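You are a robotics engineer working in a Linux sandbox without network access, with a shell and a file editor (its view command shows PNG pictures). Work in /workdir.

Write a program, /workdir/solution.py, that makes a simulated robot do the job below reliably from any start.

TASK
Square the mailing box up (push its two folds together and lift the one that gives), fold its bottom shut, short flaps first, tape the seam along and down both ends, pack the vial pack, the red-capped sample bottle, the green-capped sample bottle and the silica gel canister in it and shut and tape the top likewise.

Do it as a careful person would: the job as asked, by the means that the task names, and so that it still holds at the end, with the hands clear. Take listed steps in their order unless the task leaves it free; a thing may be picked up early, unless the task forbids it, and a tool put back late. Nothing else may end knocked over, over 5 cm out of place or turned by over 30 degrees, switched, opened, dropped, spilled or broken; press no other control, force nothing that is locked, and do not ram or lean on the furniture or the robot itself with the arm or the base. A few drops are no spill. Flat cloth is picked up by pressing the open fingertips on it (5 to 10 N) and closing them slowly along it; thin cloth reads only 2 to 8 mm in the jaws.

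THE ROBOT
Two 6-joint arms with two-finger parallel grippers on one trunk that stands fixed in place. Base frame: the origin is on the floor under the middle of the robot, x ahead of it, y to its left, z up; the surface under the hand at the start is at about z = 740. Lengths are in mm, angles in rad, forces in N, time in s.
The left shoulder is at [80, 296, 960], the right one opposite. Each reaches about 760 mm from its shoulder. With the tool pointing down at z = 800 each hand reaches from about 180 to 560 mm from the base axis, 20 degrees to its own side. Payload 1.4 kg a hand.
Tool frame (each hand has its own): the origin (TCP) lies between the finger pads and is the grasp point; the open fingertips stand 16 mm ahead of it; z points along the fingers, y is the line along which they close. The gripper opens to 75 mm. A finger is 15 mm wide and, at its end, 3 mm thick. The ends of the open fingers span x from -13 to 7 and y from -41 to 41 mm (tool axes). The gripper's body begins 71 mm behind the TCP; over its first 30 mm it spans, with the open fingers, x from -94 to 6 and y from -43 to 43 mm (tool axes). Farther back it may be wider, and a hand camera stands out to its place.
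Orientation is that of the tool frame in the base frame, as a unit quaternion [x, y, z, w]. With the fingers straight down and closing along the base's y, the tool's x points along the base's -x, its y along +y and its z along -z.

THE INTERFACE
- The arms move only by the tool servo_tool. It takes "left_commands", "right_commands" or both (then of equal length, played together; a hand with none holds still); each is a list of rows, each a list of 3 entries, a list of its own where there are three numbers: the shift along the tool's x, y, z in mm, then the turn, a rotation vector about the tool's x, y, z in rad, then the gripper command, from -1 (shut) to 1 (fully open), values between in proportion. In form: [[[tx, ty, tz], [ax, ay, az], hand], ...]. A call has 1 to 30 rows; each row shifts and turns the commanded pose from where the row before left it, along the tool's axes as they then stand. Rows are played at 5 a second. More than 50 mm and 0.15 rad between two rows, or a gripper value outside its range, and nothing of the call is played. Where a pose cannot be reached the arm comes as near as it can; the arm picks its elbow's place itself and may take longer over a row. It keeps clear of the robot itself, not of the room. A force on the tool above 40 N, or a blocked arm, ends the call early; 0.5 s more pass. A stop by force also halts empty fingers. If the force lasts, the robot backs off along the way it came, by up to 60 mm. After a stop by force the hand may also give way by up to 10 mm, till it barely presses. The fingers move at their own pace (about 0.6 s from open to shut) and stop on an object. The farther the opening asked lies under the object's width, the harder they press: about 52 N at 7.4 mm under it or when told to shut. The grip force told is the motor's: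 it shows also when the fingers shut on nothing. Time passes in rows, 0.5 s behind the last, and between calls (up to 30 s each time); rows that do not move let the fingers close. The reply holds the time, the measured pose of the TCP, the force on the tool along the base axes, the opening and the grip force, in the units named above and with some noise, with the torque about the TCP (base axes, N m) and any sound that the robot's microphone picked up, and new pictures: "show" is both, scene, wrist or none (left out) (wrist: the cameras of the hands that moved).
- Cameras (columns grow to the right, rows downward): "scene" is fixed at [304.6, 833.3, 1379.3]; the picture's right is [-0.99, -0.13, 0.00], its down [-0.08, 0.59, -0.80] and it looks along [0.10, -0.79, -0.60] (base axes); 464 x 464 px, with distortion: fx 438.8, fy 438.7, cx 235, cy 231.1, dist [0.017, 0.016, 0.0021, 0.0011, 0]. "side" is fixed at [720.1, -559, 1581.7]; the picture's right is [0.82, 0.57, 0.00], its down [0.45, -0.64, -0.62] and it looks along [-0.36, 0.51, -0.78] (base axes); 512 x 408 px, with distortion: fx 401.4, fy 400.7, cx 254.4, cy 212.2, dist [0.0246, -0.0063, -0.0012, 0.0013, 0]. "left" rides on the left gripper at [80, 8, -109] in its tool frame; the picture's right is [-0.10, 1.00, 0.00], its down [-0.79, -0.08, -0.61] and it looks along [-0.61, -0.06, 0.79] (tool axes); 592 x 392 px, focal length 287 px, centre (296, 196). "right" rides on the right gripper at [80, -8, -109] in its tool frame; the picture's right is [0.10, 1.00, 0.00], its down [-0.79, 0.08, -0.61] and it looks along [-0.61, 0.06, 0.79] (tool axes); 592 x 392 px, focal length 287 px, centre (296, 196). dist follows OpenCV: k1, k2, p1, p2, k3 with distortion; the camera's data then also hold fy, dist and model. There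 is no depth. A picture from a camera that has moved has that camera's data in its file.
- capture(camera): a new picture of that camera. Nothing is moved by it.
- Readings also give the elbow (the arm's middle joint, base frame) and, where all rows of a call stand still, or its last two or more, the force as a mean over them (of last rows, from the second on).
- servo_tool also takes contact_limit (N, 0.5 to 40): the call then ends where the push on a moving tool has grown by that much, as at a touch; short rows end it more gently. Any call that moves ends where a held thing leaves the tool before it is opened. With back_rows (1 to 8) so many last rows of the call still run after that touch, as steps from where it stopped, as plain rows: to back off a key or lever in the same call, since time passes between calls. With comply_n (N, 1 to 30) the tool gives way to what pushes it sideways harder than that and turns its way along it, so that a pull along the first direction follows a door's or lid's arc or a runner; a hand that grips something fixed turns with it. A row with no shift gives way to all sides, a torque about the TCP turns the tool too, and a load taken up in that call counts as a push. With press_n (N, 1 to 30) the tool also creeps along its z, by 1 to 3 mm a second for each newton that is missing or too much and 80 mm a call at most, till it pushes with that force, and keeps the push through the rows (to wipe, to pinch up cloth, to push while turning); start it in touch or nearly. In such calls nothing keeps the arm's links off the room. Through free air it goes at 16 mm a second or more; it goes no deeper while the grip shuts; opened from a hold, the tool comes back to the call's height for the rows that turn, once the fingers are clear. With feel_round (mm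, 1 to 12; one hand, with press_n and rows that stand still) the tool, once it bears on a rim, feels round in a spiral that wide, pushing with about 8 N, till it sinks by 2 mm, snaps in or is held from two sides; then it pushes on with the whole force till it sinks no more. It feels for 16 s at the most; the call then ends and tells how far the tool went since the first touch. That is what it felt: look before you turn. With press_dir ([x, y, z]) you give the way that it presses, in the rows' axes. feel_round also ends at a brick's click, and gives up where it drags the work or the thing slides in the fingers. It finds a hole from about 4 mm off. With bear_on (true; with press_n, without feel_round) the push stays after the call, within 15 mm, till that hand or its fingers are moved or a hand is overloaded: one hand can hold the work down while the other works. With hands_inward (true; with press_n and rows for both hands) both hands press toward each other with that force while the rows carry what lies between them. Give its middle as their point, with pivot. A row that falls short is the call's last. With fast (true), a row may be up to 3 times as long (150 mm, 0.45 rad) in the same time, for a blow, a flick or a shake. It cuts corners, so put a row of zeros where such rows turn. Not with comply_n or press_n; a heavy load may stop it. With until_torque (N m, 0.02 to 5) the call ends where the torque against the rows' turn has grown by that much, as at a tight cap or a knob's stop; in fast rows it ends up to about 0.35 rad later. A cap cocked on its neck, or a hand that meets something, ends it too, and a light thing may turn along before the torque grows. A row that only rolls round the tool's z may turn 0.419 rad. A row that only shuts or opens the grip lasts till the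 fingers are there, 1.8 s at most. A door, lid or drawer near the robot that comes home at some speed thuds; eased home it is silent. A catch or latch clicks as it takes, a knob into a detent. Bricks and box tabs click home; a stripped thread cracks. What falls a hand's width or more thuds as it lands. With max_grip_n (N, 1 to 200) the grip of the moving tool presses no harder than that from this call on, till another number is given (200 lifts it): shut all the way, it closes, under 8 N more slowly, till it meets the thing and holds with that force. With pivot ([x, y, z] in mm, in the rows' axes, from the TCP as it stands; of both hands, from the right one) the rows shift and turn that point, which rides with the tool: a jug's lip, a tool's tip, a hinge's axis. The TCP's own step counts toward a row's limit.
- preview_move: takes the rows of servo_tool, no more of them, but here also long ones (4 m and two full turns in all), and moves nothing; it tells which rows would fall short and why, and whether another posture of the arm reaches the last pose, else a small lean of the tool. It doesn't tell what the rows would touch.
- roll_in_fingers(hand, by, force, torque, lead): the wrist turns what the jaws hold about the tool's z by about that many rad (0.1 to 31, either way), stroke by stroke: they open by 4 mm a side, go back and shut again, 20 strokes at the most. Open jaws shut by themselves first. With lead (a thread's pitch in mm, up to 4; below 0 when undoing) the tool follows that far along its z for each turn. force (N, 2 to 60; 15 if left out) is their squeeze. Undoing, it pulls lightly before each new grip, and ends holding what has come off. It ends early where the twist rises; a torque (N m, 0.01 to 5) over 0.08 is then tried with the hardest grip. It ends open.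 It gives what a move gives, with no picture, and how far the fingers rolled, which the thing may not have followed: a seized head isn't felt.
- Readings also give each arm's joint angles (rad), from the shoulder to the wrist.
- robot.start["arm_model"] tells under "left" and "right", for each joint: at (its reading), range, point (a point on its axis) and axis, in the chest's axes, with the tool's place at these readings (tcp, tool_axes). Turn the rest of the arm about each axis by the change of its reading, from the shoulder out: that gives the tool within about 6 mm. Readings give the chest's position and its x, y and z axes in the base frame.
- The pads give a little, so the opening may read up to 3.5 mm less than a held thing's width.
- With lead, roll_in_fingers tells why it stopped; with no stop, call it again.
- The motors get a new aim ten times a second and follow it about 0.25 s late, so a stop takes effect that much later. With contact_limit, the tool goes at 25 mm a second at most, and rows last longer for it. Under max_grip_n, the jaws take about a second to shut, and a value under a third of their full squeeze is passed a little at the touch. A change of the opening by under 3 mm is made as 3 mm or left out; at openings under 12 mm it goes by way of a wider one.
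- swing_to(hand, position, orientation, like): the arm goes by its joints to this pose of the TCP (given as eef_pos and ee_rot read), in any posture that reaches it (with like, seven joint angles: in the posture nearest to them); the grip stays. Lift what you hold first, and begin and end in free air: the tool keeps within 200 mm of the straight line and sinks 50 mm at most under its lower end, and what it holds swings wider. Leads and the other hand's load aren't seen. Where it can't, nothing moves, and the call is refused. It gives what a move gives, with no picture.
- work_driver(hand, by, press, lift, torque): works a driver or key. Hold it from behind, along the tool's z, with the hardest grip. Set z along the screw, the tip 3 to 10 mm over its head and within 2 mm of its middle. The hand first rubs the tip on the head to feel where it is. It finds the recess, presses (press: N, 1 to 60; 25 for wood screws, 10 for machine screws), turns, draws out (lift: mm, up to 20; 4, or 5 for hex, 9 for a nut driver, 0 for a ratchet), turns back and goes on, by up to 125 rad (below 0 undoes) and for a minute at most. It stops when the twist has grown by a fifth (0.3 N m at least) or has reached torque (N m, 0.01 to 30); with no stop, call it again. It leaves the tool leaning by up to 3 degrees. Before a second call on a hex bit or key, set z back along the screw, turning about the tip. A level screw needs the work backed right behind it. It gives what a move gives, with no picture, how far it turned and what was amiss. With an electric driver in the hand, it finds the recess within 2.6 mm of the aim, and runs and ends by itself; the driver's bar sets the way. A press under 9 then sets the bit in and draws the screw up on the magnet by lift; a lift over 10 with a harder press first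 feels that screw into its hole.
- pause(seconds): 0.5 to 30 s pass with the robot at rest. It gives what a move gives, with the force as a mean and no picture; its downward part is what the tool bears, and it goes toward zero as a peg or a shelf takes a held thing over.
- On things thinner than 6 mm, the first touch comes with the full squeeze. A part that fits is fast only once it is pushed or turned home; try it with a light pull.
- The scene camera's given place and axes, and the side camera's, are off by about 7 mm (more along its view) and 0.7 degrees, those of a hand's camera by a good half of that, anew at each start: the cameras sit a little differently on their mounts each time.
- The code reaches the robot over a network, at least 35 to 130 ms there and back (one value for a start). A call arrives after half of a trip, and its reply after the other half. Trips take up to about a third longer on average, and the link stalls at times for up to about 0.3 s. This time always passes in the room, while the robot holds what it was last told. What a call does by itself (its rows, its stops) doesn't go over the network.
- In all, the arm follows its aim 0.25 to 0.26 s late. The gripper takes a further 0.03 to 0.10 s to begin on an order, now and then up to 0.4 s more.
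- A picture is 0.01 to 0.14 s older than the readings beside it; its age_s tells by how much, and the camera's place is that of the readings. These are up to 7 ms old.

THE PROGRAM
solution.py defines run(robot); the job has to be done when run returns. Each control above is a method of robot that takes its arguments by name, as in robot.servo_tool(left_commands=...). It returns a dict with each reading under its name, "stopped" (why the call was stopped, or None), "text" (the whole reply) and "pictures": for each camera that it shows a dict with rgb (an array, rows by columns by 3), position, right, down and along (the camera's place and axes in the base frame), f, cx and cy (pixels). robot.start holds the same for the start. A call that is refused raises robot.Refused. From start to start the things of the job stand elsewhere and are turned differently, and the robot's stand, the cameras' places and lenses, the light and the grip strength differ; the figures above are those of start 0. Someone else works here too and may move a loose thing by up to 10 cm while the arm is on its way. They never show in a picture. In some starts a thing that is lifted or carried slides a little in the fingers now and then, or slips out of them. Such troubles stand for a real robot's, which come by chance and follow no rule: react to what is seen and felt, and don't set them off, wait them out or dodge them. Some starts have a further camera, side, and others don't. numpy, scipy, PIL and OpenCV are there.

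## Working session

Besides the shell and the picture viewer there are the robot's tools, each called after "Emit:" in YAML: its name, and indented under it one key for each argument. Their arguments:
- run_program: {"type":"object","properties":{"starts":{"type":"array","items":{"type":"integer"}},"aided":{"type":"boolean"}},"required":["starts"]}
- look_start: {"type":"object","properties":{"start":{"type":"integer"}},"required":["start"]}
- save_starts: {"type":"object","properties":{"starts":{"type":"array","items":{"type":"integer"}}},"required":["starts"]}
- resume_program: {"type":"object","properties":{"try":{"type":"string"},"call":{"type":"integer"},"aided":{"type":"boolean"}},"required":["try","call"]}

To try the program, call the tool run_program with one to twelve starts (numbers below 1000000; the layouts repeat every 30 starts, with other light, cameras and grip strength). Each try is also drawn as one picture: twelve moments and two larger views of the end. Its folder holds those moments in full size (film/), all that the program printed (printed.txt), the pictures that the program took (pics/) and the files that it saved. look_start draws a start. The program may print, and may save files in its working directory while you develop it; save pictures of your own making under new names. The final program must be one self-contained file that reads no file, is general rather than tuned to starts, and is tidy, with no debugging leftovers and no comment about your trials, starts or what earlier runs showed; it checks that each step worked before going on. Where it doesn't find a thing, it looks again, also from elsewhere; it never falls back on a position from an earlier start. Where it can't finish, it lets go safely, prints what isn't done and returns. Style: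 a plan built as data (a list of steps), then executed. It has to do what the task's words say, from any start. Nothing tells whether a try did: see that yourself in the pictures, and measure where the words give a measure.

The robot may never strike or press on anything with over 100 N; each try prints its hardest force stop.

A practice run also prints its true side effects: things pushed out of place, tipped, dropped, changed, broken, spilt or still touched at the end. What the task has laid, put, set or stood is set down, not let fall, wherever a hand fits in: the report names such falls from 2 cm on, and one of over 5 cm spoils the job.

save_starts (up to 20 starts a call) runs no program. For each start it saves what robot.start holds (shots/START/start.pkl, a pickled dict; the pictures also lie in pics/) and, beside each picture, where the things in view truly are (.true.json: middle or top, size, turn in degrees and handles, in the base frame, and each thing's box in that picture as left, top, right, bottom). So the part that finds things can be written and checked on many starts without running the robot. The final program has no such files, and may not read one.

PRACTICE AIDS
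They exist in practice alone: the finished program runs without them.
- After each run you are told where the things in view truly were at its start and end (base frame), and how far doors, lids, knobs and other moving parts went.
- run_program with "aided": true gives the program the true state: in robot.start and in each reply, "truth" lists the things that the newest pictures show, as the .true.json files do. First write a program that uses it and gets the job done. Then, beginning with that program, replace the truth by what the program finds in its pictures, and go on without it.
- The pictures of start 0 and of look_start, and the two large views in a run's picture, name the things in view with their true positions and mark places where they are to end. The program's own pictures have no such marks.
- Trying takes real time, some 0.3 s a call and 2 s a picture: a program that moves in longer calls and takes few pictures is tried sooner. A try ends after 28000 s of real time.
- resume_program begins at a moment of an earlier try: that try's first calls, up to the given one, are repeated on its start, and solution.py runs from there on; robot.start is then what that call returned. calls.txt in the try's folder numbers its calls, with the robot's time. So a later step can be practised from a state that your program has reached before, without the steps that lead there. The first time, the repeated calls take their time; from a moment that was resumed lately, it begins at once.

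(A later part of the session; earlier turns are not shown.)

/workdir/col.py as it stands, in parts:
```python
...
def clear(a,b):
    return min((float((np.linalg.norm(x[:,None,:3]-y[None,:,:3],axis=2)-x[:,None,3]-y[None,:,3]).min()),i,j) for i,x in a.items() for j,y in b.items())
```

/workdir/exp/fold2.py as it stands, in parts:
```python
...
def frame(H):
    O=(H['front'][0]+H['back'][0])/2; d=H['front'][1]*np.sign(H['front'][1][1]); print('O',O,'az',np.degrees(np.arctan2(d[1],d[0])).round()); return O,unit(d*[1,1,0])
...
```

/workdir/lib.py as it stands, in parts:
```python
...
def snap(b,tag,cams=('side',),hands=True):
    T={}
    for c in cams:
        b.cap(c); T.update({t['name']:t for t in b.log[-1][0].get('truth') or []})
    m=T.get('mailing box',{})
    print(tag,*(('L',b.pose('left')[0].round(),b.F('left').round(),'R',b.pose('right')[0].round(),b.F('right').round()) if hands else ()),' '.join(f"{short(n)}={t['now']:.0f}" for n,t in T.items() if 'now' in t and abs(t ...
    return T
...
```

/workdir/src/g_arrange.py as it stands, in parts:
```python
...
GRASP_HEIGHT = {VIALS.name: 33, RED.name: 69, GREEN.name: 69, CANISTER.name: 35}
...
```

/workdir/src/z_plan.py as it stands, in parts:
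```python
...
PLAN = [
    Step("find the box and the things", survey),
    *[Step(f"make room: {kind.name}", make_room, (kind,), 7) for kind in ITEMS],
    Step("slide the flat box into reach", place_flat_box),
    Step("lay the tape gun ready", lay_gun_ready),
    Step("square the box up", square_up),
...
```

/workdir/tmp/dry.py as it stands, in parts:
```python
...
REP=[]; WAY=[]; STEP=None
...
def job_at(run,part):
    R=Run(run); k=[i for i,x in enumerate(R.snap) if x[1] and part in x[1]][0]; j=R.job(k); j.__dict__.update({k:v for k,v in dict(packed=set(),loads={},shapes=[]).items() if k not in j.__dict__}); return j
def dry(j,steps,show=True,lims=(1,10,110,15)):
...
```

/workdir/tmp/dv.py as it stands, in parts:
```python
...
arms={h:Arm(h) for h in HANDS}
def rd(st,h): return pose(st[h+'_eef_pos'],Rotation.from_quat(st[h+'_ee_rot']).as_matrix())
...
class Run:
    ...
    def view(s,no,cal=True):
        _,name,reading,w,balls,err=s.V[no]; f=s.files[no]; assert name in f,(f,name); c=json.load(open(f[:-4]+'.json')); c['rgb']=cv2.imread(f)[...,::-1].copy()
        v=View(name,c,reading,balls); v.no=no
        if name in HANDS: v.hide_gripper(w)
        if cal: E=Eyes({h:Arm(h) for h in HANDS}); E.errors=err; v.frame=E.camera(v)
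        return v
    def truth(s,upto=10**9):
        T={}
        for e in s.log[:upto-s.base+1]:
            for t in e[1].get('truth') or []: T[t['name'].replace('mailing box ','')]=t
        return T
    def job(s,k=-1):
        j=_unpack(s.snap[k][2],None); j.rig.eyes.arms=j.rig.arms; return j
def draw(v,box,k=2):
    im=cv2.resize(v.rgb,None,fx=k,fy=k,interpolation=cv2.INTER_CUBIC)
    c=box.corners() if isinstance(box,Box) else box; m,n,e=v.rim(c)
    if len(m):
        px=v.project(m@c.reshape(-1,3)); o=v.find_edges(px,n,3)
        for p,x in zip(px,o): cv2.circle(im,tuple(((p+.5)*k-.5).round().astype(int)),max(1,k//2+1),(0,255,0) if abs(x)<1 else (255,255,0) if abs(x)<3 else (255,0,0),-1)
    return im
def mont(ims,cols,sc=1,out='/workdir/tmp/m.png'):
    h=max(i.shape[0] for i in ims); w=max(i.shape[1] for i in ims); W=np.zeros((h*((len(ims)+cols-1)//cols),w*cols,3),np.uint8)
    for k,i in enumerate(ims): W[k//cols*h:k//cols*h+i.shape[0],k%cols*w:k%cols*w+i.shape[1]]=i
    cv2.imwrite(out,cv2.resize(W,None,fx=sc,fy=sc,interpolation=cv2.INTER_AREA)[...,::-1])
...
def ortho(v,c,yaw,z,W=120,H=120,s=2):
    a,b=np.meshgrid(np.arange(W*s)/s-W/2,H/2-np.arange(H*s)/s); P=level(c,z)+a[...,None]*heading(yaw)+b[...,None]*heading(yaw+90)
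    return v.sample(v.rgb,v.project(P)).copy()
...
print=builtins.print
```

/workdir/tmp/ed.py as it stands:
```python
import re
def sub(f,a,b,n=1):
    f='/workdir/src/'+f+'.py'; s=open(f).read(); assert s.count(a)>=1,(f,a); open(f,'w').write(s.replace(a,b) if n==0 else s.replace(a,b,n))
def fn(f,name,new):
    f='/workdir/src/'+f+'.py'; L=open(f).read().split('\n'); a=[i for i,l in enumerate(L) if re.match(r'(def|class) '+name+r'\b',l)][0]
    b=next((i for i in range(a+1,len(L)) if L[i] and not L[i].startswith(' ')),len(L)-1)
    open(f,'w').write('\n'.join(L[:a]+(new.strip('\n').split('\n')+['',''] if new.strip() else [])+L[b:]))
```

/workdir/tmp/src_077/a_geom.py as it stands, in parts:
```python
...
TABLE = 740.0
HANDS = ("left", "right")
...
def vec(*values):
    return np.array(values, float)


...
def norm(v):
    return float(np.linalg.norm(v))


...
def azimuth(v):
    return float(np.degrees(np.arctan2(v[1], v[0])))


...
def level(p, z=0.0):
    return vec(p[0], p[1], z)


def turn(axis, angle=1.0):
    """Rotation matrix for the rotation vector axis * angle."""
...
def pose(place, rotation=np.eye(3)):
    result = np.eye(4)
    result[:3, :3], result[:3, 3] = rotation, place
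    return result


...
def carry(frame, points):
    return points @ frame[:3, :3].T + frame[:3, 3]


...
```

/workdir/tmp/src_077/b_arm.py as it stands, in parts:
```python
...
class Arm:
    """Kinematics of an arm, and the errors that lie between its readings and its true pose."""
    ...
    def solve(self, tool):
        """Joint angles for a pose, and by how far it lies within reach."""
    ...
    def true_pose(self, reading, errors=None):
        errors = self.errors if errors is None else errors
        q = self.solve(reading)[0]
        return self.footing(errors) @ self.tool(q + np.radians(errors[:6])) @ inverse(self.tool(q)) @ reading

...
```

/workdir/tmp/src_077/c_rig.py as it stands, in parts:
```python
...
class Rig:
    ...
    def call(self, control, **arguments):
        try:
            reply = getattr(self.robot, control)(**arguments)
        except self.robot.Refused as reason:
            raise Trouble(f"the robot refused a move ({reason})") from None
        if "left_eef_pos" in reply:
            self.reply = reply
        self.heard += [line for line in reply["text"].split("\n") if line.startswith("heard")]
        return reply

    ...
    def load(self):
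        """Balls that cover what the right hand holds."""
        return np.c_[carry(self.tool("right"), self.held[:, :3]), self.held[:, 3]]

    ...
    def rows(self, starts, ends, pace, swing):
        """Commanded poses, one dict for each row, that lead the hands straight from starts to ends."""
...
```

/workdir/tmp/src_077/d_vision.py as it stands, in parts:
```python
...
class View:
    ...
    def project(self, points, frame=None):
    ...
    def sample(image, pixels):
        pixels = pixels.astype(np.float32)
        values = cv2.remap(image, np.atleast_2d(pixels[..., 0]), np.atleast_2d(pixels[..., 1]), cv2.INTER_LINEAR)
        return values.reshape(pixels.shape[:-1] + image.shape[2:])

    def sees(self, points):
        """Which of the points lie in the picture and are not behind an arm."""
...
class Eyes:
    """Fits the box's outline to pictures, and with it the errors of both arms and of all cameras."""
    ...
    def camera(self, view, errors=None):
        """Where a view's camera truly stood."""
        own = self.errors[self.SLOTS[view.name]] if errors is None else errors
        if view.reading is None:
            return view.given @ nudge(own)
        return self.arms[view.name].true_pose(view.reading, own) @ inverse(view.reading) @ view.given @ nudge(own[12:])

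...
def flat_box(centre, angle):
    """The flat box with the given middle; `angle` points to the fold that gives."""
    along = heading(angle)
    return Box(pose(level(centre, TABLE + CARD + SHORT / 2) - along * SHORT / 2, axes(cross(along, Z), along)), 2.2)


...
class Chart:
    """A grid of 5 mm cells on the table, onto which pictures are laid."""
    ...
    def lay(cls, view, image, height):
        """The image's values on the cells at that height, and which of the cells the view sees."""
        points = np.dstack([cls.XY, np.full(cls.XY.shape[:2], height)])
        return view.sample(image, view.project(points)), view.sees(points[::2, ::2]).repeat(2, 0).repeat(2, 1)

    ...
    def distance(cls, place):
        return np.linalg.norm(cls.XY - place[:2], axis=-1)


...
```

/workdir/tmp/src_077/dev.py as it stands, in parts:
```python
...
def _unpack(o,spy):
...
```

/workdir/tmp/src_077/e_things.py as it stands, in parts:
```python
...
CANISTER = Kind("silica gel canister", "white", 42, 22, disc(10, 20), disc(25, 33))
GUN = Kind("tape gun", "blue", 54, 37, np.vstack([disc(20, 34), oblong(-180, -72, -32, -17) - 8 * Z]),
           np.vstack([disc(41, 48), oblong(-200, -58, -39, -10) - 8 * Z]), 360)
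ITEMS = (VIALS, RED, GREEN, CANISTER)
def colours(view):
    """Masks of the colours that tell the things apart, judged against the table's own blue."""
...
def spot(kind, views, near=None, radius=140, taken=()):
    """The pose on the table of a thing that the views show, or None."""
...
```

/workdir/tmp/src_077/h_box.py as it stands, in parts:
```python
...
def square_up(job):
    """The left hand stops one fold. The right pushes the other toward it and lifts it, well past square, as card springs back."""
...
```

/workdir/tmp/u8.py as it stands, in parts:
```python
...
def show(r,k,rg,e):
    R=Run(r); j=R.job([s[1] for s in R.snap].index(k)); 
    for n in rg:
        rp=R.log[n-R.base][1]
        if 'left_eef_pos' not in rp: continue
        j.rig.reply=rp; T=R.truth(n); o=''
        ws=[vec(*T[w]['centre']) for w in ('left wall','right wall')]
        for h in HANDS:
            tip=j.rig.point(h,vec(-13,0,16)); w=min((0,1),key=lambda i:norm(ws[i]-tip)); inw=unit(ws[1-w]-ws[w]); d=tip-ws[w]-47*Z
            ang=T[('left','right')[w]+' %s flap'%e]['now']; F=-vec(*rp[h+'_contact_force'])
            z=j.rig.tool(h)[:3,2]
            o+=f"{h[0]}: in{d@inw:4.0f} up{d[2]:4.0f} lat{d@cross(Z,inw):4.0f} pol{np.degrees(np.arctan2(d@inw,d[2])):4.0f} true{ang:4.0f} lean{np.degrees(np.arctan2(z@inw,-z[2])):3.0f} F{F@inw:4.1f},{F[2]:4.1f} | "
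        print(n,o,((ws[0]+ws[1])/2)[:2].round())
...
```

```bash
cd /workdir && cat > tmp/q1.py <<'E'
exec(open('/workdir/tmp/dv.py').read())
R=Run('78:45'); ims=[]
for f in R.fits:
    if 90<f[0][-1]<106:
        b=_unpack(f[3],None); a=_unpack(f[1],None); print(f[0],a.frame[:3,3],b.frame[:3,3],round(azimuth(b.frame[:3,0]),1),round(f[4],2),f[5].tolist()); last=f
for n in last[0]: ims.append(draw(R.view(n),_unpack(last[3],None),1))
Q=Run('78:36'); vs=[Q.view(n) for n in list(Q.V)[:17]]
p=vec(452,-242,810); 
for v in vs:
    if v.sees(p[None])[0]: 
        px=v.project(p); print(v.no,v.name,px,v.sample(v.colour,px[None])); ims.append(ortho(v,p,0,810,140,140,2))
mont(ims,5,0.55)
E
python3 tmp/q1.py; ./lg 78:45 92 104 lr
```

```text
[94] [453.9   6.7 828.5] [454.3   7.5 828.5] -89.7 1.0 [[172.0, 172.0]]
[94, 95] [453.9   6.7 828.5] [453.1   8.6 828.5] -89.5 1.0 [[174.0, 174.0], [173.0, 173.0]]
[104] [430.   40.  828.5] [431.1  38.  828.5] -88.5 1.0 [[171.0, 171.0]]
2 scene [179.1 371.5] [[227.4 125.8 106.8]]
3 side [301.4 314.2] [[162.9  71.8  61.7]]
4 left [182.4  53.8] [[178.2 110.6  48.5]]
5 right [177.3 149. ] [[115.4 106.2  97.3]]
8 left [306.6 236.6] [[158.8  69.8  37.4]]
21 right [387.6 144.6] [[122.4 129.5 137. ]]
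29 right [459.2  63.6] [[223.7 169.6 110.1]]
92 serv L[501 273 941] F[-3 0 -2] w49 R[ 323 -593 942] F[-0 -0 1] w50 [460, 5, 742.0] -90.0 t0 bw=178 
93 serv L[ 298 214 1083] F[-1 -2 -2] w75 R[ 306 -241 1076] F[ 2 -2 1] w74 [460, 5, 742.0] -90.0 t0 bw=178 
96 serv L[421 44 812] F[ 3 -2 -1] w24 R[ 421 -124 811] F[-1 -1 0] w25 [460, 5, 742.0] -90.0 t0 bw=178 
97 serv L[415 47 749] F[-2 1 5] w0 R[ 417 -127 754] F[0 1 7] w0 [460, 5, 742.0] -90.0 t0 bw=178 
98 serv L[396 75 749] F[ 0 -1 7] w0 R[401 -98 754] F[ 2 -2 9] w0 [460, 5, 742.0] -90.0 t0 bw=178 
99 serv L[391 80 749] F[ 2 -2 6] w0 R[396 -93 754] F[ 4 -2 8] w0 [460, 5, 742.0] -90.0 t0 bw=178 
100 serv L[391 80 749] F[ 1 -1 6] w0 R[396 -93 754] F[ 4 -2 8] w0 [460, 5, 742.0] -90.0 t0 bw=178 
101 serv L[391 80 748] F[ 0 -1 6] w0 R[394 -93 754] F[ 1 -2 6] w0 [460, 5, 742.0] -90.0 t0 bw=178 
102 serv L[394 76 796] F[-0 0 -2] w0 R[393 -95 795] F[-0 0 -1] w0 [460, 5, 742.0] -90.0 t0 bw=178 
103 serv L[ 295 218 1078] F[3 1 1] w75 R[ 297 -230 1071] F[-1 0 -1] w75 [460, 5, 742.0] -90.0 t0 bw=178 
```

View /workdir/tmp/m.png

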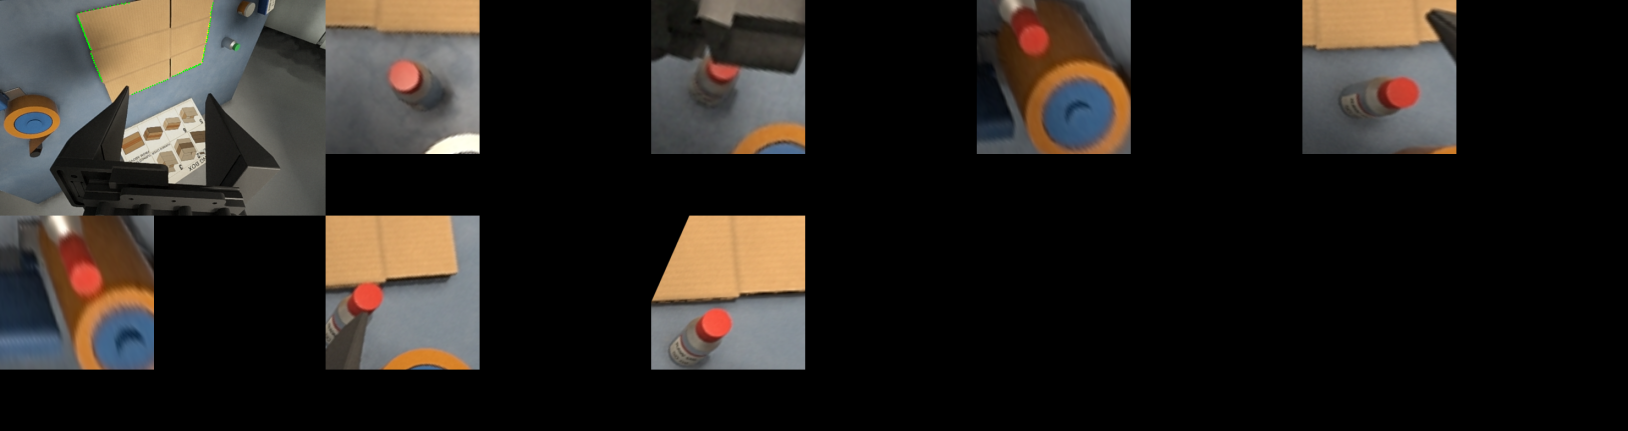

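```bash
cd /workdir && cat > tmp/sp_data.py <<'E'
exec(open('/workdir/tmp/dv.py').read())
runs=[d.split('/')[-1].replace('_start',':') for d in sorted(glob.glob('/workdir/runs/07[678]_start*'))]
S=[];Hv=[]
for r in runs:
    R=Run(r); k=1 if R.snap[1][2]['v'].get('table') is not None else None
    j=R.job(1); E=j.rig.eyes
    def V(n):
        v=R.view(n,False); v.frame=E.camera(v); return v
    n0=R.snap[1][0] if R.snap[1][1]!=R.snap[0][1] else 29
    T=R.truth(n0); S.append((r,[n for n in R.V if n<=n0],{k.name:T[k.name] for k in (*ITEMS,GUN) if k.name in T}))
    # close views of items
    for n,v in R.V.items():
        if n<=n0 or v[1] not in HANDS: continue
        T=R.truth(n); tcp=j.rig.arms[v[1]].true_pose(v[2])[:3,3]
        for k in ITEMS:
            t=T.get(k.name)
            if t and t.get('tilt',0)<5 and norm(level(vec(*t['centre'])-tcp))<40 and 15<tcp[2]-740-GRASP_HEIGHT[k.name]<110 and v[3]>45: Hv.append((r,n,k.name,t,tcp[2]-740-GRASP_HEIGHT[k.name]))
pickle.dump((S,Hv),open('tmp/sp.pkl','wb')); print(len(S),len(Hv))
E
python3 tmp/sp_data.py; cat > tmp/sp_col.py <<'E'
exec(open('/workdir/tmp/dv.py').read())
S,Hv=pickle.load(open('tmp/sp.pkl','rb')); K={k.name:k for k in ITEMS}; RR={}
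import collections; seen=collections.Counter(); rows=collections.defaultdict(list)
for r,n,name,t,h in Hv:
    seen[r,name]+=1
    if seen[r,name]>2: continue
    if r not in RR: RR={r:Run(r)}
    v=RR[r].view(n); k=K[name]; P=pose(level(vec(*t['centre']),TABLE+k.height),turn(Z,t['yaw']))
    pts=carry(P,k.inside*0.45); c=np.median(v.sample(v.colour+6,v.project(pts)),0)
    red,green,blue=np.moveaxis(v.colour+6,2,0); cool=np.log(blue/red)
    laid,sn=Chart.lay(v,np.dstack([cool,green]),TABLE); laid=laid[sn&(laid[...,0]>0.12)&(Chart.distance(400*X)<550)]; tint,light=np.median(laid,0) if len(laid)>20 else (0,0)
    rows[name].append((r,n,h,np.log(c[0]/c[1]),np.log(c[1]/c[2]),np.log(c[2]/c[0]),c[1]/max(light,1),tint,light))
for name,L in rows.items():
    A=np.array([x[3:] for x in L]); print(name,len(L)); print(' r/g g/b cool g/light tint light'); print(np.percentile(A,[0,5,25,50,75,95,100],axis=0).round(2).tolist())
    if 'vial' in name or 'can' in name: print([(x[0],x[1],round(x[5]/x[7],2),round(x[6],2)) for x in L if x[6]<1.1 or x[5]/x[7]>0.25])
E
python3 tmp/sp_col.py
```

```text
24 210
vial pack 40
 r/g g/b cool g/light tint light
[[-0.04, 0.0, -0.24, 0.77, 0.13, 76.24], [-0.04, 0.03, -0.22, 0.85, 0.13, 84.06], [-0.01, 0.05, -0.18, 1.26, 0.15, 105.52], [0.02, 0.07, -0.1, 1.49, 0.26, 115.37], [0.06, 0.11, -0.04, 1.84, 0.31, 122.48], [0.08, 0.13, -0.0, 2.25, 0.34, 137.25], [0.11, 0.15, 0.04, 2.51, 0.37, 142.56]]
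[('076:13', 340, np.float32(-0.64), np.float32(0.99)), ('077:14', 32, np.float32(-1.71), np.float32(1.05)), ('077:17', 32, np.float32(-0.11), np.float32(0.94)), ('078:17', 32, np.float32(-0.14), np.float32(0.85)), ('078:17', 36, np.float32(-0.25), np.float32(0.77)), ('078:31', 36, np.float32(-1.63), np.float32(0.87)), ('078:40', 37, np.float32(-0.57), np.float32(0.82))]
red-capped sample bottle 40
 r/g g/b cool g/light tint light
[[0.76, 0.08, -1.28, 0.31, 0.14, 67.91], [0.84, 0.08, -1.25, 0.37, 0.15, 70.61], [0.9, 0.11, -1.16, 0.41, 0.18, 110.39], [0.92, 0.15, -1.07, 0.6, 0.23, 131.21], [0.97, 0.18, -1.01, 0.64, 0.27, 139.39], [1.05, 0.21, -0.92, 0.73, 0.34, 157.65], [1.07, 0.23, -0.91, 1.0, 0.58, 161.58]]
green-capped sample bottle 35
 r/g g/b cool g/light tint light
[[-0.91, 0.42, -0.04, 0.54, 0.13, 99.14], [-0.9, 0.47, -0.01, 0.68, 0.13, 102.49], [-0.85, 0.54, 0.08, 0.82, 0.15, 109.68], [-0.78, 0.6, 0.18, 1.04, 0.22, 122.04], [-0.7, 0.64, 0.26, 1.2, 0.26, 131.77], [-0.52, 0.7, 0.33, 1.3, 0.34, 142.35], [-0.45, 0.72, 0.34, 1.38, 0.37, 152.9]]
silica gel canister 30
 r/g g/b cool g/light tint light
[[-0.02, 0.0, -0.24, 0.87, 0.13, 72.34], [-0.01, 0.03, -0.21, 1.04, 0.14, 98.26], [0.01, 0.06, -0.18, 1.32, 0.16, 109.91], [0.04, 0.08, -0.11, 1.64, 0.21, 120.94], [0.06, 0.1, -0.06, 1.9, 0.3, 130.46], [0.1, 0.12, -0.04, 2.08, 0.31, 149.04], [0.12, 0.13, 0.01, 2.78, 0.33, 166.61]]
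[('077:17', 98, np.float32(-0.12), np.float32(1.09)), ('078:32', 85, np.float32(-1.14), np.float32(0.99)), ('078:42', 94, np.float32(-0.64), np.float32(0.87))]
```

```bash
cd /workdir && cat > tmp/sp_col.py <<'E'
exec(open('/workdir/tmp/dv.py').read())
S,Hv=pickle.load(open('tmp/sp.pkl','rb')); K={k.name:k for k in ITEMS}
BOARD=(np.abs(Chart.XY-vec(470,0))<vec(140,480)).all(-1)
def tl(v):
    red,green,blue=np.moveaxis(v.colour+6,2,0); cool=np.log(blue/red)
    laid,sn=Chart.lay(v,np.dstack([cool,green,v.tan]),TABLE); L=laid[sn&BOARD&(laid[...,2]<0.1)&(laid[...,0]>-0.05)]
    return (*np.median(L,0)[:2],len(L),*np.percentile(L[:,0],(5,95))) if len(L)>20 else (np.nan,)*5
for r,ns,T in S[::2]:
    R=Run(r); o=r
    for cam in HANDS+('scene',):
        t=np.array([tl(R.view(n)) for n in ns if R.V[n][1]==cam]); o+=f" {cam[0]} {np.nanmin(t[:,0]):.2f}..{np.nanmax(t[:,0]):.2f} ({np.nanmedian(t[:,3]):.2f},{np.nanmedian(t[:,4]):.2f})"
    for rr,n,name,t,h in [x for x in Hv if x[0]==r and K[x[2]].colour=='white'][:4]:
        v=R.view(n); k=K[name]; P=pose(level(vec(*t['centre']),TABLE+k.height),turn(Z,t['yaw'])); c=np.median(v.sample(v.colour+6,v.project(carry(P,k.inside*0.45))),0); a=tl(v)
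        o+=f" | {a[0]:.2f} {np.log(c[2]/c[0])-a[0]:.2f} {c[1]/a[1]:.1f}"
    print(o)
E
python3 tmp/sp_col.py
```

```text
076:0 l 0.10..0.15 (0.05,0.17) r 0.06..0.12 (0.04,0.55) s 0.09..0.09 (0.04,0.14) | 0.13 -0.32 1.3 | 0.12 -0.30 1.5 | 0.14 -0.32 1.8 | 0.11 -0.29 1.7
076:22 l 0.13..0.14 (0.04,0.19) r 0.14..0.21 (0.04,0.79) s 0.15..0.15 (0.02,0.40) | 0.13 -0.31 1.8 | 0.14 -0.33 1.3 | 0.14 -0.30 1.6
076:7 l 0.25..0.32 (0.07,0.35) r 0.33..0.37 (0.04,0.93) s 0.35..0.35 (0.06,0.40) | 0.31 -0.35 2.4 | 0.32 -0.35 1.9 | 0.32 -0.36 2.0 | 0.31 -0.35 1.4
077:0 l 0.10..0.15 (0.06,0.17) r 0.06..0.12 (0.04,0.55) s 0.09..0.09 (0.04,0.13) | 0.13 -0.33 1.3 | 0.13 -0.30 1.5 | 0.14 -0.32 1.8 | 0.11 -0.29 1.7
077:17 l 0.29..0.33 (0.19,0.36) r 0.27..0.32 (0.25,0.34) s 0.27..0.27 (0.24,0.30) | 0.31 -0.34 0.7 | 0.30 -0.33 1.0 | 0.34 -0.34 1.6 | 0.31 -0.30 2.1
077:3 l 0.19..0.30 (0.07,0.32) r 0.25..0.30 (0.16,0.32) s 0.21..0.21 (0.17,0.23) | 0.32 -0.37 1.2 | 0.22 -0.28 0.9 | 0.30 -0.33 2.1 | 0.30 -0.35 1.3
078:17 l 0.29..0.33 (0.20,0.36) r 0.27..0.32 (0.25,0.35) s 0.27..0.27 (0.24,0.30) | 0.31 -0.35 0.6 | 0.31 -0.39 0.6 | 0.31 -0.36 0.6 | 0.31 -0.39 0.5
078:32 l 0.13..0.16 (0.06,0.19) r 0.15..0.20 (0.12,0.24) s 0.17..0.17 (0.09,0.69) | 0.15 -0.31 1.0 | 0.15 -0.33 0.9
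078:35 l 0.18..0.25 (0.14,0.28) r 0.23..0.28 (0.16,0.31) s 0.26..0.26 (0.14,0.31) | 0.27 -0.38 1.6 | 0.27 -0.37 1.4 | 0.22 -0.32 1.9 | 0.24 -0.34 2.0
078:38 l 0.21..0.27 (0.10,0.31) r 0.21..0.30 (0.15,0.35) s 0.18..0.18 (0.12,0.78)
078:41 l 0.18..0.24 (0.09,0.27) r 0.24..0.28 (0.11,0.31) s 0.26..0.26 (-0.03,0.33) | 0.26 -0.37 1.5 | 0.27 -0.38 1.2
078:45 l 0.17..0.25 (0.03,0.30) r 0.13..0.21 (0.08,0.68) s 0.12..0.12 (0.04,0.74) | 0.26 -0.22 1.8 | 0.26 -0.26 1.8
```

```bash
cd /workdir && cp -r src tmp/src_078 && cat > tmp/sp_test.py <<'E'
exec(open('/workdir/tmp/dv.py').read())
import collections
S,Hv=pickle.load(open('tmp/sp.pkl','rb')); K={k.name:k for k in (*ITEMS,GUN)}; part=int(sys.argv[1]); ER=collections.defaultdict(list); done=set()
for r,ns,T in S[part::2]:
    R=Run(r); E=R.job(1).rig.eyes
    if r=='078:36': E=Eyes({h:Arm(h) for h in HANDS}); E.errors=R.V[max(R.V)][5]
    def V(n):
        v=R.view(n,False); v.frame=E.camera(v); return v
    vs=[V(n) for n in ns]; taken=[]
    for name,k in K.items():
        p=spot(k,vs,None,taken=taken); t=T[name]; c=vec(*t['centre'])
        if k is GUN: c=c+turn(Z,t['yaw'])@vec(35,7.5,0)
        e=np.inf if p is None else norm(level(p[:3,3]-c)); 
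        if p is not None: taken.append(p[:3,3]); ER['survey '+name].append(e)
        if e>12: print(r,name,'survey',e)
    cnt=collections.Counter()
    for rr,n,name,t,h in [x for x in Hv if x[0]==r]:
        cnt[name]+=1
        if cnt[name]>4: continue
        c=vec(*t['centre']); p=spot(K[name],[V(n)],c); e=np.inf if p is None else norm(level(p[:3,3]-c))
        if e>12: print(r,n,name,round(h),e)
        else: ER[('low ' if h<50 else 'high ')+name].append(e)
for k,v in sorted(ER.items()): print(k,len(v),np.percentile(v,(50,90,100)))
E
python3 - <<'E'
exec(open('/workdir/tmp/ed.py').read())
fn('e_things','colours','''def colours(view):
    """Masks of the colours that tell the things apart, judged against the table's own blue and its brightness near by."""
    red, green, blue = np.moveaxis(view.colour + 6, 2, 0)
    cool = np.log(blue / red)
    laid, seen = Chart.lay(view, np.dstack([cool, green]), TABLE)
    laid = laid[seen & (laid[..., 0] > -0.03) & (np.abs(Chart.XY - vec(470, 0)) < vec(140, 480)).all(-1)]
    tint, light = np.median(laid, 0) if len(laid) > 20 else (0.22, 110)
    cool -= tint
    table = ((np.abs(cool + 0.01) < 0.16) * view.free).astype(np.float32)
    near = (cv2.blur(green * table, (101, 101)) + 0.02 * light) / (cv2.blur(table, (101, 101)) + 0.02)
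    masks = {"red": (red > 1.45 * green) & (green ** 3 < red * blue ** 2),
             "green": (green > 1.25 * red) & (green > 1.12 * blue),
             "white": (np.abs(cool + 0.35) < 0.16) & (green > 0.9 * np.minimum(light, near)) & (red < 1.2 * green) & (green < 1.15 * red),
             "blue": (cool > 0.24) & (blue > green),
             "table": table}
    return {name: mask.astype(np.float32) for name, mask in masks.items()}
''')
E
(python3 tmp/sp_test.py 0 > tmp/o0.txt &  python3 tmp/sp_test.py 1 > tmp/o1.txt; wait); cat tmp/o0.txt tmp/o1.txt
```

```text
076:0 silica gel canister survey infTraceback (most recent call last):
  File "/workdir/tmp/sp_test.py", line 11, in <module>
    p=spot(k,vs,None,taken=taken); t=T[name]; c=vec(*t['centre'])
                                     ~^^^^^^
KeyError: 'tape gun'
Traceback (most recent call last):
  File "/workdir/tmp/sp_test.py", line 11, in <module>
    p=spot(k,vs,None,taken=taken); t=T[name]; c=vec(*t['centre'])
                                     ~^^^^^^
KeyError: 'tape gun'
```

```bash
cd /workdir && sed -i "s/t=T\[name\]; c=vec/t=T.get(name) or R.truth(ns[-1])['blue tape gun']; c=vec/" tmp/sp_test.py && cat > tmp/q1.py <<'E'
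exec(open('/workdir/tmp/dv.py').read())
S,Hv=pickle.load(open('tmp/sp.pkl','rb')); r,ns,T=S[0]; R=Run(r); E=R.job(1).rig.eyes; c=level(vec(*T[CANISTER.name]['centre']),782); ims=[]
for n in ns:
    v=R.view(n,False); v.frame=E.camera(v); m=colours(v)
    if v.sees(c[None])[0]:
        col=v.sample(v.colour+6,v.project(c[None]))[0]; print(n,v.name,col,np.log(col[2]/col[0])); ims.append(ortho(v,c,0,782,100,100,2)); v.rgb=np.dstack([m['white'],m['table'],m['blue']]).astype(np.uint8)*255; ims.append(ortho(v,c,0,782,100,100,2))
mont(ims,8,0.8)
E
python3 tmp/q1.py
```

```text
2 scene [256.9 250.5 245.4] -0.045800075
3 side [260.8 261.  261. ] 0.0004558716
5 right [260.8 260.9 248.1] -0.049727436
13 right [260.5 259.8 241.9] -0.07390428
25 right [259.  259.4 255.2] -0.0148834
```

View /workdir/tmp/m.png

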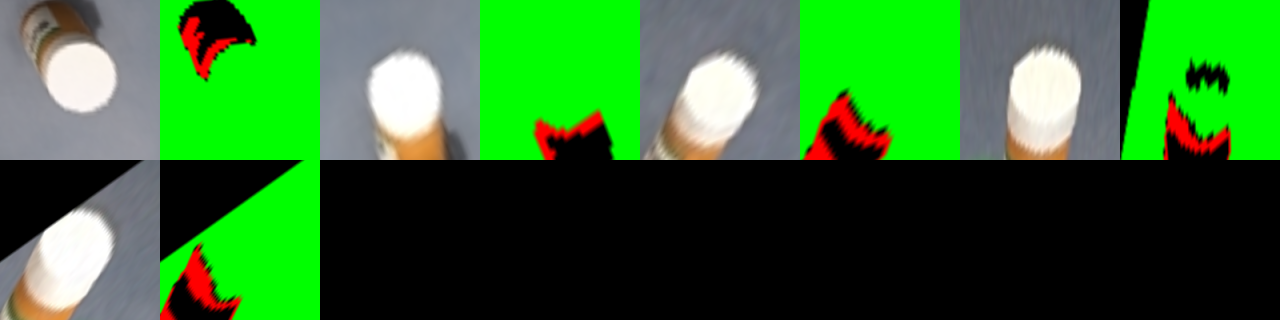

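```bash
cd /workdir && python3 - <<'E'
exec(open('/workdir/tmp/ed.py').read())
sub('e_things','''    table = ((np.abs(cool + 0.01) < 0.16) * view.free).astype(np.float32)''','''    glaring = np.minimum(red, blue) > 228
    table = ((np.abs(cool + 0.01) < 0.16) * ~glaring * view.free).astype(np.float32)''')
sub('e_things','''             "white": (np.abs(cool + 0.35) < 0.16) & (green > 0.9 * np.minimum(light, near)) & (red < 1.2 * green) & (green < 1.15 * red),''',
'''             "white": glaring | (np.abs(cool + 0.35) < 0.17) & (green > 0.9 * np.minimum(light, near)) & (red < 1.2 * green) & (green < 1.15 * red),''')
E
(python3 tmp/sp_test.py 0 > tmp/o0.txt &  python3 tmp/sp_test.py 1 > tmp/o1.txt; wait); cat tmp/o0.txt tmp/o1.txt
```

```text
078:32 81 silica gel canister 67 15.787653403846944
078:35 67 green-capped sample bottle 36 12.379418403139947
high green-capped sample bottle 17 [ 6.7 10.6 11.2]
high red-capped sample bottle 18 [3.8 6.  7.1]
high silica gel canister 13 [ 5.4  9.5 10.7]
high vial pack 17 [3.8 7.4 8.7]
low green-capped sample bottle 2 [7.4 7.6 7.6]
low red-capped sample bottle 4 [5.6 6.7 7.2]
low silica gel canister 2 [10.2 11.3 11.5]
low vial pack 5 [3.5 7.2 7.5]
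survey green-capped sample bottle 12 [3.4 7.4 8.5]
survey red-capped sample bottle 12 [3.  5.3 6.8]
survey silica gel canister 12 [ 4.8  8.5 10.2]
survey tape gun 12 [4.4 7.2 7.5]
survey vial pack 12 [ 2.9  7.6 11.1]
078:31 silica gel canister survey 14.080127840328723
078:31 36 vial pack 36 17.324516988617283
078:31 65 red-capped sample bottle 35 12.041594578792296
078:46 vial pack survey 12.291380870531741
078:46 47 vial pack 19 16.842802617141793
078:46 81 red-capped sample bottle 77 12.093386622447824
078:46 101 silica gel canister 36 13.152946437965905
high green-capped sample bottle 14 [4.7 6.6 8.1]
high red-capped sample bottle 19 [ 3.4  9.2 10. ]
high silica gel canister 12 [ 5.4  8.  11.5]
high vial pack 16 [ 5.3  9.9 10.7]
low green-capped sample bottle 4 [3.9 7.4 8.2]
low red-capped sample bottle 5 [ 3.   8.4 11.7]
low silica gel canister 2 [3.3 5.1 5.6]
low vial pack 4 [ 6.5  9.8 10.2]
survey green-capped sample bottle 12 [ 3.7  8.7 11.7]
survey red-capped sample bottle 12 [ 4.3  8.2 11. ]
survey silica gel canister 12 [ 5.4 11.1 14.1]
survey tape gun 12 [3.8 6.2 6.4]
survey vial pack 12 [ 5.8  9.4 12.3]
```

```bash
cd /workdir && cat > tmp/q2.py <<'E'
exec(open('/workdir/tmp/dv.py').read())
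import collections
W=collections.defaultdict(lambda:[99,0])
pts=[]
for d in sorted(glob.glob('/workdir/runs/07[78]_start*')):
    R=Run(d.split('/')[-1].replace('_start',':')); marks=[(s[0],s[1]) for s in R.snap]
    for i,(n,r,aim) in enumerate(R.log):
        if 'left_eef_pos' not in r: continue
        st=[m[1] for m in marks if m[0]<i]
        if not st: continue
        for h in HANDS:
            sp=arms[h].solve(rd(r,h))[1]; F=norm(vec(*r[h+'_contact_force'])); w=W[st[-1],h]
            if sp<w[0]: w[:]=[round(sp,1),round(F)]
            if 'make' in (st[-1] or '') or 'pack' in (st[-1] or ''): pts.append((sp,F))
print({k:v for k,v in W.items() if v[0]<14})
P=np.array(pts)
for a,b in((0,2),(2,4),(4,6),(6,9),(9,13),(13,20),(20,40)): m=(P[:,0]>=a)&(P[:,0]<b); print(a,b,m.sum(),np.percentile(P[m,1],(50,95,100)) if m.any() else '')
E
python3 tmp/q2.py; ./lg 78:34 109 141 lr | cut -c1-170; ./lg 78:45 123 131 lr| cut -c1-170
```

```text
{('make room: vial pack', 'left'): [np.float64(2.7), 9], ('make room: red-capped sample bottle', 'right'): [np.float64(9.9), 5], ('make room: green-capped sample bottle', 'left'): [np.float64(2.9), 5], ('make room: green-capped sample bottle', 'right'): [np.float64(7.7), 5], ('make room: silica gel canister', 'left'): [np.float64(7.0), 11], ('lay the tape gun ready', 'right'): [np.float64(12.3), 10], ('square the box up', 'right'): [np.float64(1.1), 10], ('stand it bottom up', 'left'): [np.float64(-0.1), 2], ('pack the vial pack', 'left'): [np.float64(8.0), 10], ('pack the green-capped sample bottle', 'left'): [np.float64(8.2), 9], ('pack the silica gel canister', 'left'): [np.float64(5.3), 8], ('top: tape the seam', 'left'): [np.float64(7.5), 9]}
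0 2 0 
2 4 5 [ 6.2 22.5 25.8]
4 6 15 [ 8.3 25.8 26.8]
6 9 25 [ 7.5 11.  11.3]
9 13 51 [ 7.3 11.2 11.7]
13 20 79 [ 3.8 11.1 12.9]
20 40 346 [ 2.1  8.9 12. ]
110 serv L[430 187 869] F[-5 0 0] w26 R[ 436 -230 876] F[ 2 -0 0] w75 [429, 48, 742.0] -89.0 t0 bw=178 
111 serv L[432 187 782] F[-1 -0 0] w0 R[ 437 -230 791] F[-0 0 1] w75 [429, 48, 742.0] -89.0 t0 bw=178 
112 serv L[436 166 740] F[2 2 2] w0 R[ 438 -230 749] F[0 0 2] w75 [429, 48, 742.0] -89.0 t0 bw=178 
113 serv L[435 163 739] F[-2 7 8] w0 R[ 436 -203 751] F[ -0 -11  2] w75 [429, 47, 742.0] -89.0 t0 bw=178 
114 serv L[435 161 740] F[ 4 17 6] w0 R[ 435 -201 751] F[ 1 -20  1] w75 [429, 47, 742.0] -89.0 t0 bw=178 
115 serv L[435 158 741] F[ 1 23 7] w0 R[ 435 -198 751] F[ -0 -28  1] w75 [429, 47, 742.0] -89.0 t0 bw=178 
116 serv L[435 158 741] F[ 1 22 6] w0 R[ 432 -195 783] F[ -0 -26  2] w75 [430, 47, 742.0] -90.0 t0 bw=167 
117 serv L[435 163 739] F[2 8 9] w0 R[ 433 -162 855] F[ -6 -10  3] w75 [430, 47, 742.0] -90.0 t0 bw=138 
118 serv L[436 166 740] F[2 1 1] w0 R[434 -0 904] F[ 5 3 12] w75 [430, 46, 743.0] -90.0 t1 bw=74 
119 serv L[435 167 740] F[-1 -1 -1] w0 R[436 -2 904] F[4 3 9] w75 [430, 46, 743.0] -90.0 t1 bw=74 
120 serv L[430 257 971] F[-3 -2 -1] w0 R[435 -2 902] F[-0 0 7] w75 [430, 46, 742.0] -90.0 t0 bw=75 
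121 serv L[ 295 219 1077] F[2 1 2] w75 R[435 -2 902] F[1 1 8] w75 [430, 46, 742.0] -90.0 t0 bw=74 
122 paus L[ 295 220 1077] F[1 1 2] w75 R[435 -2 902] F[0 0 6] w75 [430, 46, 742.0] -90.0 t0 bw=74 
123 serv L[ 295 220 1077] F[ 2 -0 2] w75 R[435  0 904] F[2 1 2] w75 [430, 46, 742.0] -90.0 t0 bw=74 
124 serv L[ 295 220 1077] F[1 0 2] w75 R[ 437  -8 1022] F[6 4 3] w75 [429, 101, 742.0] -89.0 t0 bw=133 
125 serv L[ 294 220 1076] F[1 0 1] w75 R[ 437  -8 1022] F[0 1 1] w75 [429, 101, 742.0] -89.0 t0 bw=133 
126 serv L[ 290 246 1112] F[ 1 -1 1] w75 R[ 437  -8 1022] F[1 1 0] w75 [429, 101, 742.0] -89.0 t0 bw=133 
127 serv L[ 296 217 1078] F[-2 -1 -3] w75 R[ 303 -228 1078] F[ 2 -0 2] w75 [429, 101, 742.0] -89.0 t0 bw=133 
130 serv L[431 240 873] F[-1 -0 1] w27 R[432 -98 938] F[-4 -2 -0] w75 [429, 101, 742.0] -89.0 t0 bw=133 
131 serv L[445 223 751] F[-1 2 7] w0 R[432 -98 870] F[ 0 -0 2] w75 [430, 107, 742.0] -90.0 t0 bw=138 
132 serv L[444 217 752] F[-1 -1 6] w0 R[426 37 864] F[-4 -2 -1] w75 [429, 103, 742.0] -90.0 t0 bw=141 
133 serv L[444 218 752] F[1 0 4] w0 R[429 34 867] F[-4 -4 -1] w75 [429, 103, 742.0] -90.0 t0 bw=141 
134 serv L[431 310 966] F[4 3 2] w0 R[428 33 866] F[-3 -1 -1] w75 [429, 103, 742.0] -90.0 t0 bw=141 
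135 serv L[ 305 230 1081] F[2 2 2] w75 R[428 34 866] F[-1 -1 -1] w75 [429, 103, 742.0] -90.0 t0 bw=141 
136 serv L[ 305 230 1081] F[1 0 1] w75 R[425 106 815] F[-2 -2 1] w75 [429, 124, 742.0] -91.0 t0 bw=161 
137 paus L[ 305 230 1081] F[1 0 1] w75 R[425 106 815] F[-2 -3 -1] w75 [429, 124, 742.0] -91.0 t0 bw=161 
138 paus L[ 305 230 1081] F[1 0 1] w75 R[425 106 815] F[-2 -2 1] w75 [429, 124, 742.0] -91.0 t0 bw=161 
139 serv L[ 305 230 1081] F[1 1 1] w75 R[426 106 815] F[-1 -2 -1] w75 [429, 124, 742.0] -91.0 t0 bw=161 
140 serv L[ 305 230 1081] F[2 1 1] w75 R[ 424  99 1020] F[-6 -4 -3] w75 [429, 124, 742.0] -91.0 t0 bw=161 
141 serv L[ 305 231 1080] F[-0 -0 1] w75 R[ 424 100 1021] F[-0 1 -2] w75 [429, 124, 742.0] -91.0 t0 bw=161 
123 serv L[428 178 870] F[ 5 1 -0] w24 R[ 441 -237 876] F[ 3 1 -1] w75 [460, 5, 742.0] -90.0 t0 bw=178 
124 serv L[431 177 783] F[0 0 1] w0 R[ 441 -234 791] F[ 1 -1 2] w75 [460, 5, 742.0] -90.0 t0 bw=178 
125 serv L[443 148 756] F[-3 -1 6] w0 R[ 440 -237 749] F[ 0 -0 3] w75 [460, 5, 742.0] -90.0 t0 bw=178 
126 serv L[433 146 746] F[-0 5 8] w0 R[ 439 -206 751] F[ 3 -11  2] w75 [460, 5, 742.0] -90.0 t0 bw=178 
127 serv L[420 107 753] F[1 6 5] w0 R[ 429 -150 763] F[-4 -5 0] w75 [460, 5, 742.0] -90.0 t0 bw=178 
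128 serv L[408 77 763] F[1 0 3] w0 R[419 -98 785] F[ 1 -1 -1] w75 [460, 5, 742.0] -90.0 t0 bw=178 
129 serv L[406 73 772] F[1 1 4] w0 R[ 415 -100 805] F[-0 -0 -5] w75 [460, 5, 742.0] -90.0 t0 bw=178 
130 serv L[416 110 751] F[-1 -3 6] w0 R[ 432 -137 852] F[ 1 0 -1] w75 [460, 5, 742.0] -90.0 t0 bw=178 
131 serv L[424 132 753] F[ 0 -2 2] w0 R[430 -28 875] F[-9 -5 -0] w75 [460, 5, 742.0] -90.0 t0 bw=178 
```

```bash
cd /workdir && cat > tmp/q2.py <<'E'
__name__='x'
exec(open('/workdir/tmp/dry.py').read())
for fp in ((430,-45),(430,-30),(430,-65),(420,-65),(415,-60),(420,-80)):
    j=job_at('77:3','square the box'); j.box=flat_box(vec(*fp,740),-90); print(fp)
    sp=iter([400,370]); 
    try:
        REP.clear(); square_up(j)
    except Trouble as e: print('  T',e)
    b={}
    for ln,h,sl,k,cl,col,sf in REP:
        if sl<9: b[ln,h[0],k+1]=min(b.get((ln,h[0],k+1),99),round(sl))
    print('  ',b)
    j.box=replace(flat_box(vec(fp[0],fp[1]-12,740),-90),shear=90.); print('  ',end=''); dry(j,[PLAN[8]],lims=(9,10,110,15))
E
python3 tmp/q2.py
```

```text
(430, -45)
   {('raise_fold:38', 'r', 4): 9, ('square_up:58', 'r', 4): 8, ('square_up:59', 'l', 4): -1, ('square_up:60', 'l', 4): 3, ('square_up:61', 'r', 4): 7, ('square_up:61', 'r', 7): -7, ('square_up:64', 'r', 7): -5, ('square_up:64', 'r', 4): -1, ('square_up:65', 'r', 4): 3}
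  stand it bottom up {'stand_up:99l j3': 6, 'stand_up:102l j7': 2, 'stand_up:105l j7': 8, 'stand_up:105l j4': -6, 'stand_up:106r j4': 3, 'stand_up:106l j4': 3}
(430, -30)
   {('raise_fold:38', 'r', 4): 5, ('square_up:58', 'r', 4): 4, ('square_up:59', 'l', 4): -3, ('square_up:60', 'l', 4): 3, ('square_up:61', 'r', 4): -2, ('square_up:61', 'r', 7): -16, ('square_up:64', 'r', 7): -13, ('square_up:64', 'r', 4): -4, ('square_up:65', 'r', 4): 3}
  stand it bottom up {'stand_up:99l j3': 3, 'stand_up:100l j3': 6, 'stand_up:102l j7': 2, 'stand_up:105l j7': 8, 'stand_up:105l j4': -6, 'stand_up:106r j4': 3, 'stand_up:106l j4': 3}
(430, -65)
   {('square_up:59', 'l', 4): 3, ('square_up:60', 'l', 4): 3, ('square_up:61', 'r', 7): 5, ('square_up:64', 'r', 7): 6, ('square_up:64', 'r', 4): 2, ('square_up:65', 'r', 4): 3}
  stand it bottom up {'stand_up:102l j7': 2, 'stand_up:105l j7': 8, 'stand_up:105l j4': -6, 'stand_up:106r j4': 3, 'stand_up:106l j4': 3}
(420, -65)
   {('square_up:59', 'l', 4): 4, ('square_up:60', 'l', 4): 3, ('square_up:64', 'r', 4): 5, ('square_up:65', 'r', 4): 3}
  stand it bottom up {'stand_up:102l j7': 2, 'stand_up:105l j7': 8, 'stand_up:105l j4': -6, 'stand_up:106r j4': 3, 'stand_up:106l j4': 3}
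(415, -60)
   {('square_up:59', 'l', 4): 4, ('square_up:60', 'l', 4): 3, ('square_up:64', 'r', 4): 5, ('square_up:65', 'r', 4): 3}
  stand it bottom up {'stand_up:99l j3': 8, 'stand_up:102l j7': 2, 'stand_up:105l j7': 8, 'stand_up:105l j4': -6, 'stand_up:106r j4': 3, 'stand_up:106l j4': 3}
(420, -80)
   {('square_up:59', 'l', 4): 6, ('square_up:60', 'l', 4): 3, ('square_up:64', 'r', 4): 6, ('square_up:65', 'r', 4): 3}
  stand it bottom up {'stand_up:102l j7': 2, 'stand_up:105l j7': 8, 'stand_up:105l j4': -6, 'stand_up:106r j4': 3, 'stand_up:106l j4': 3}
```

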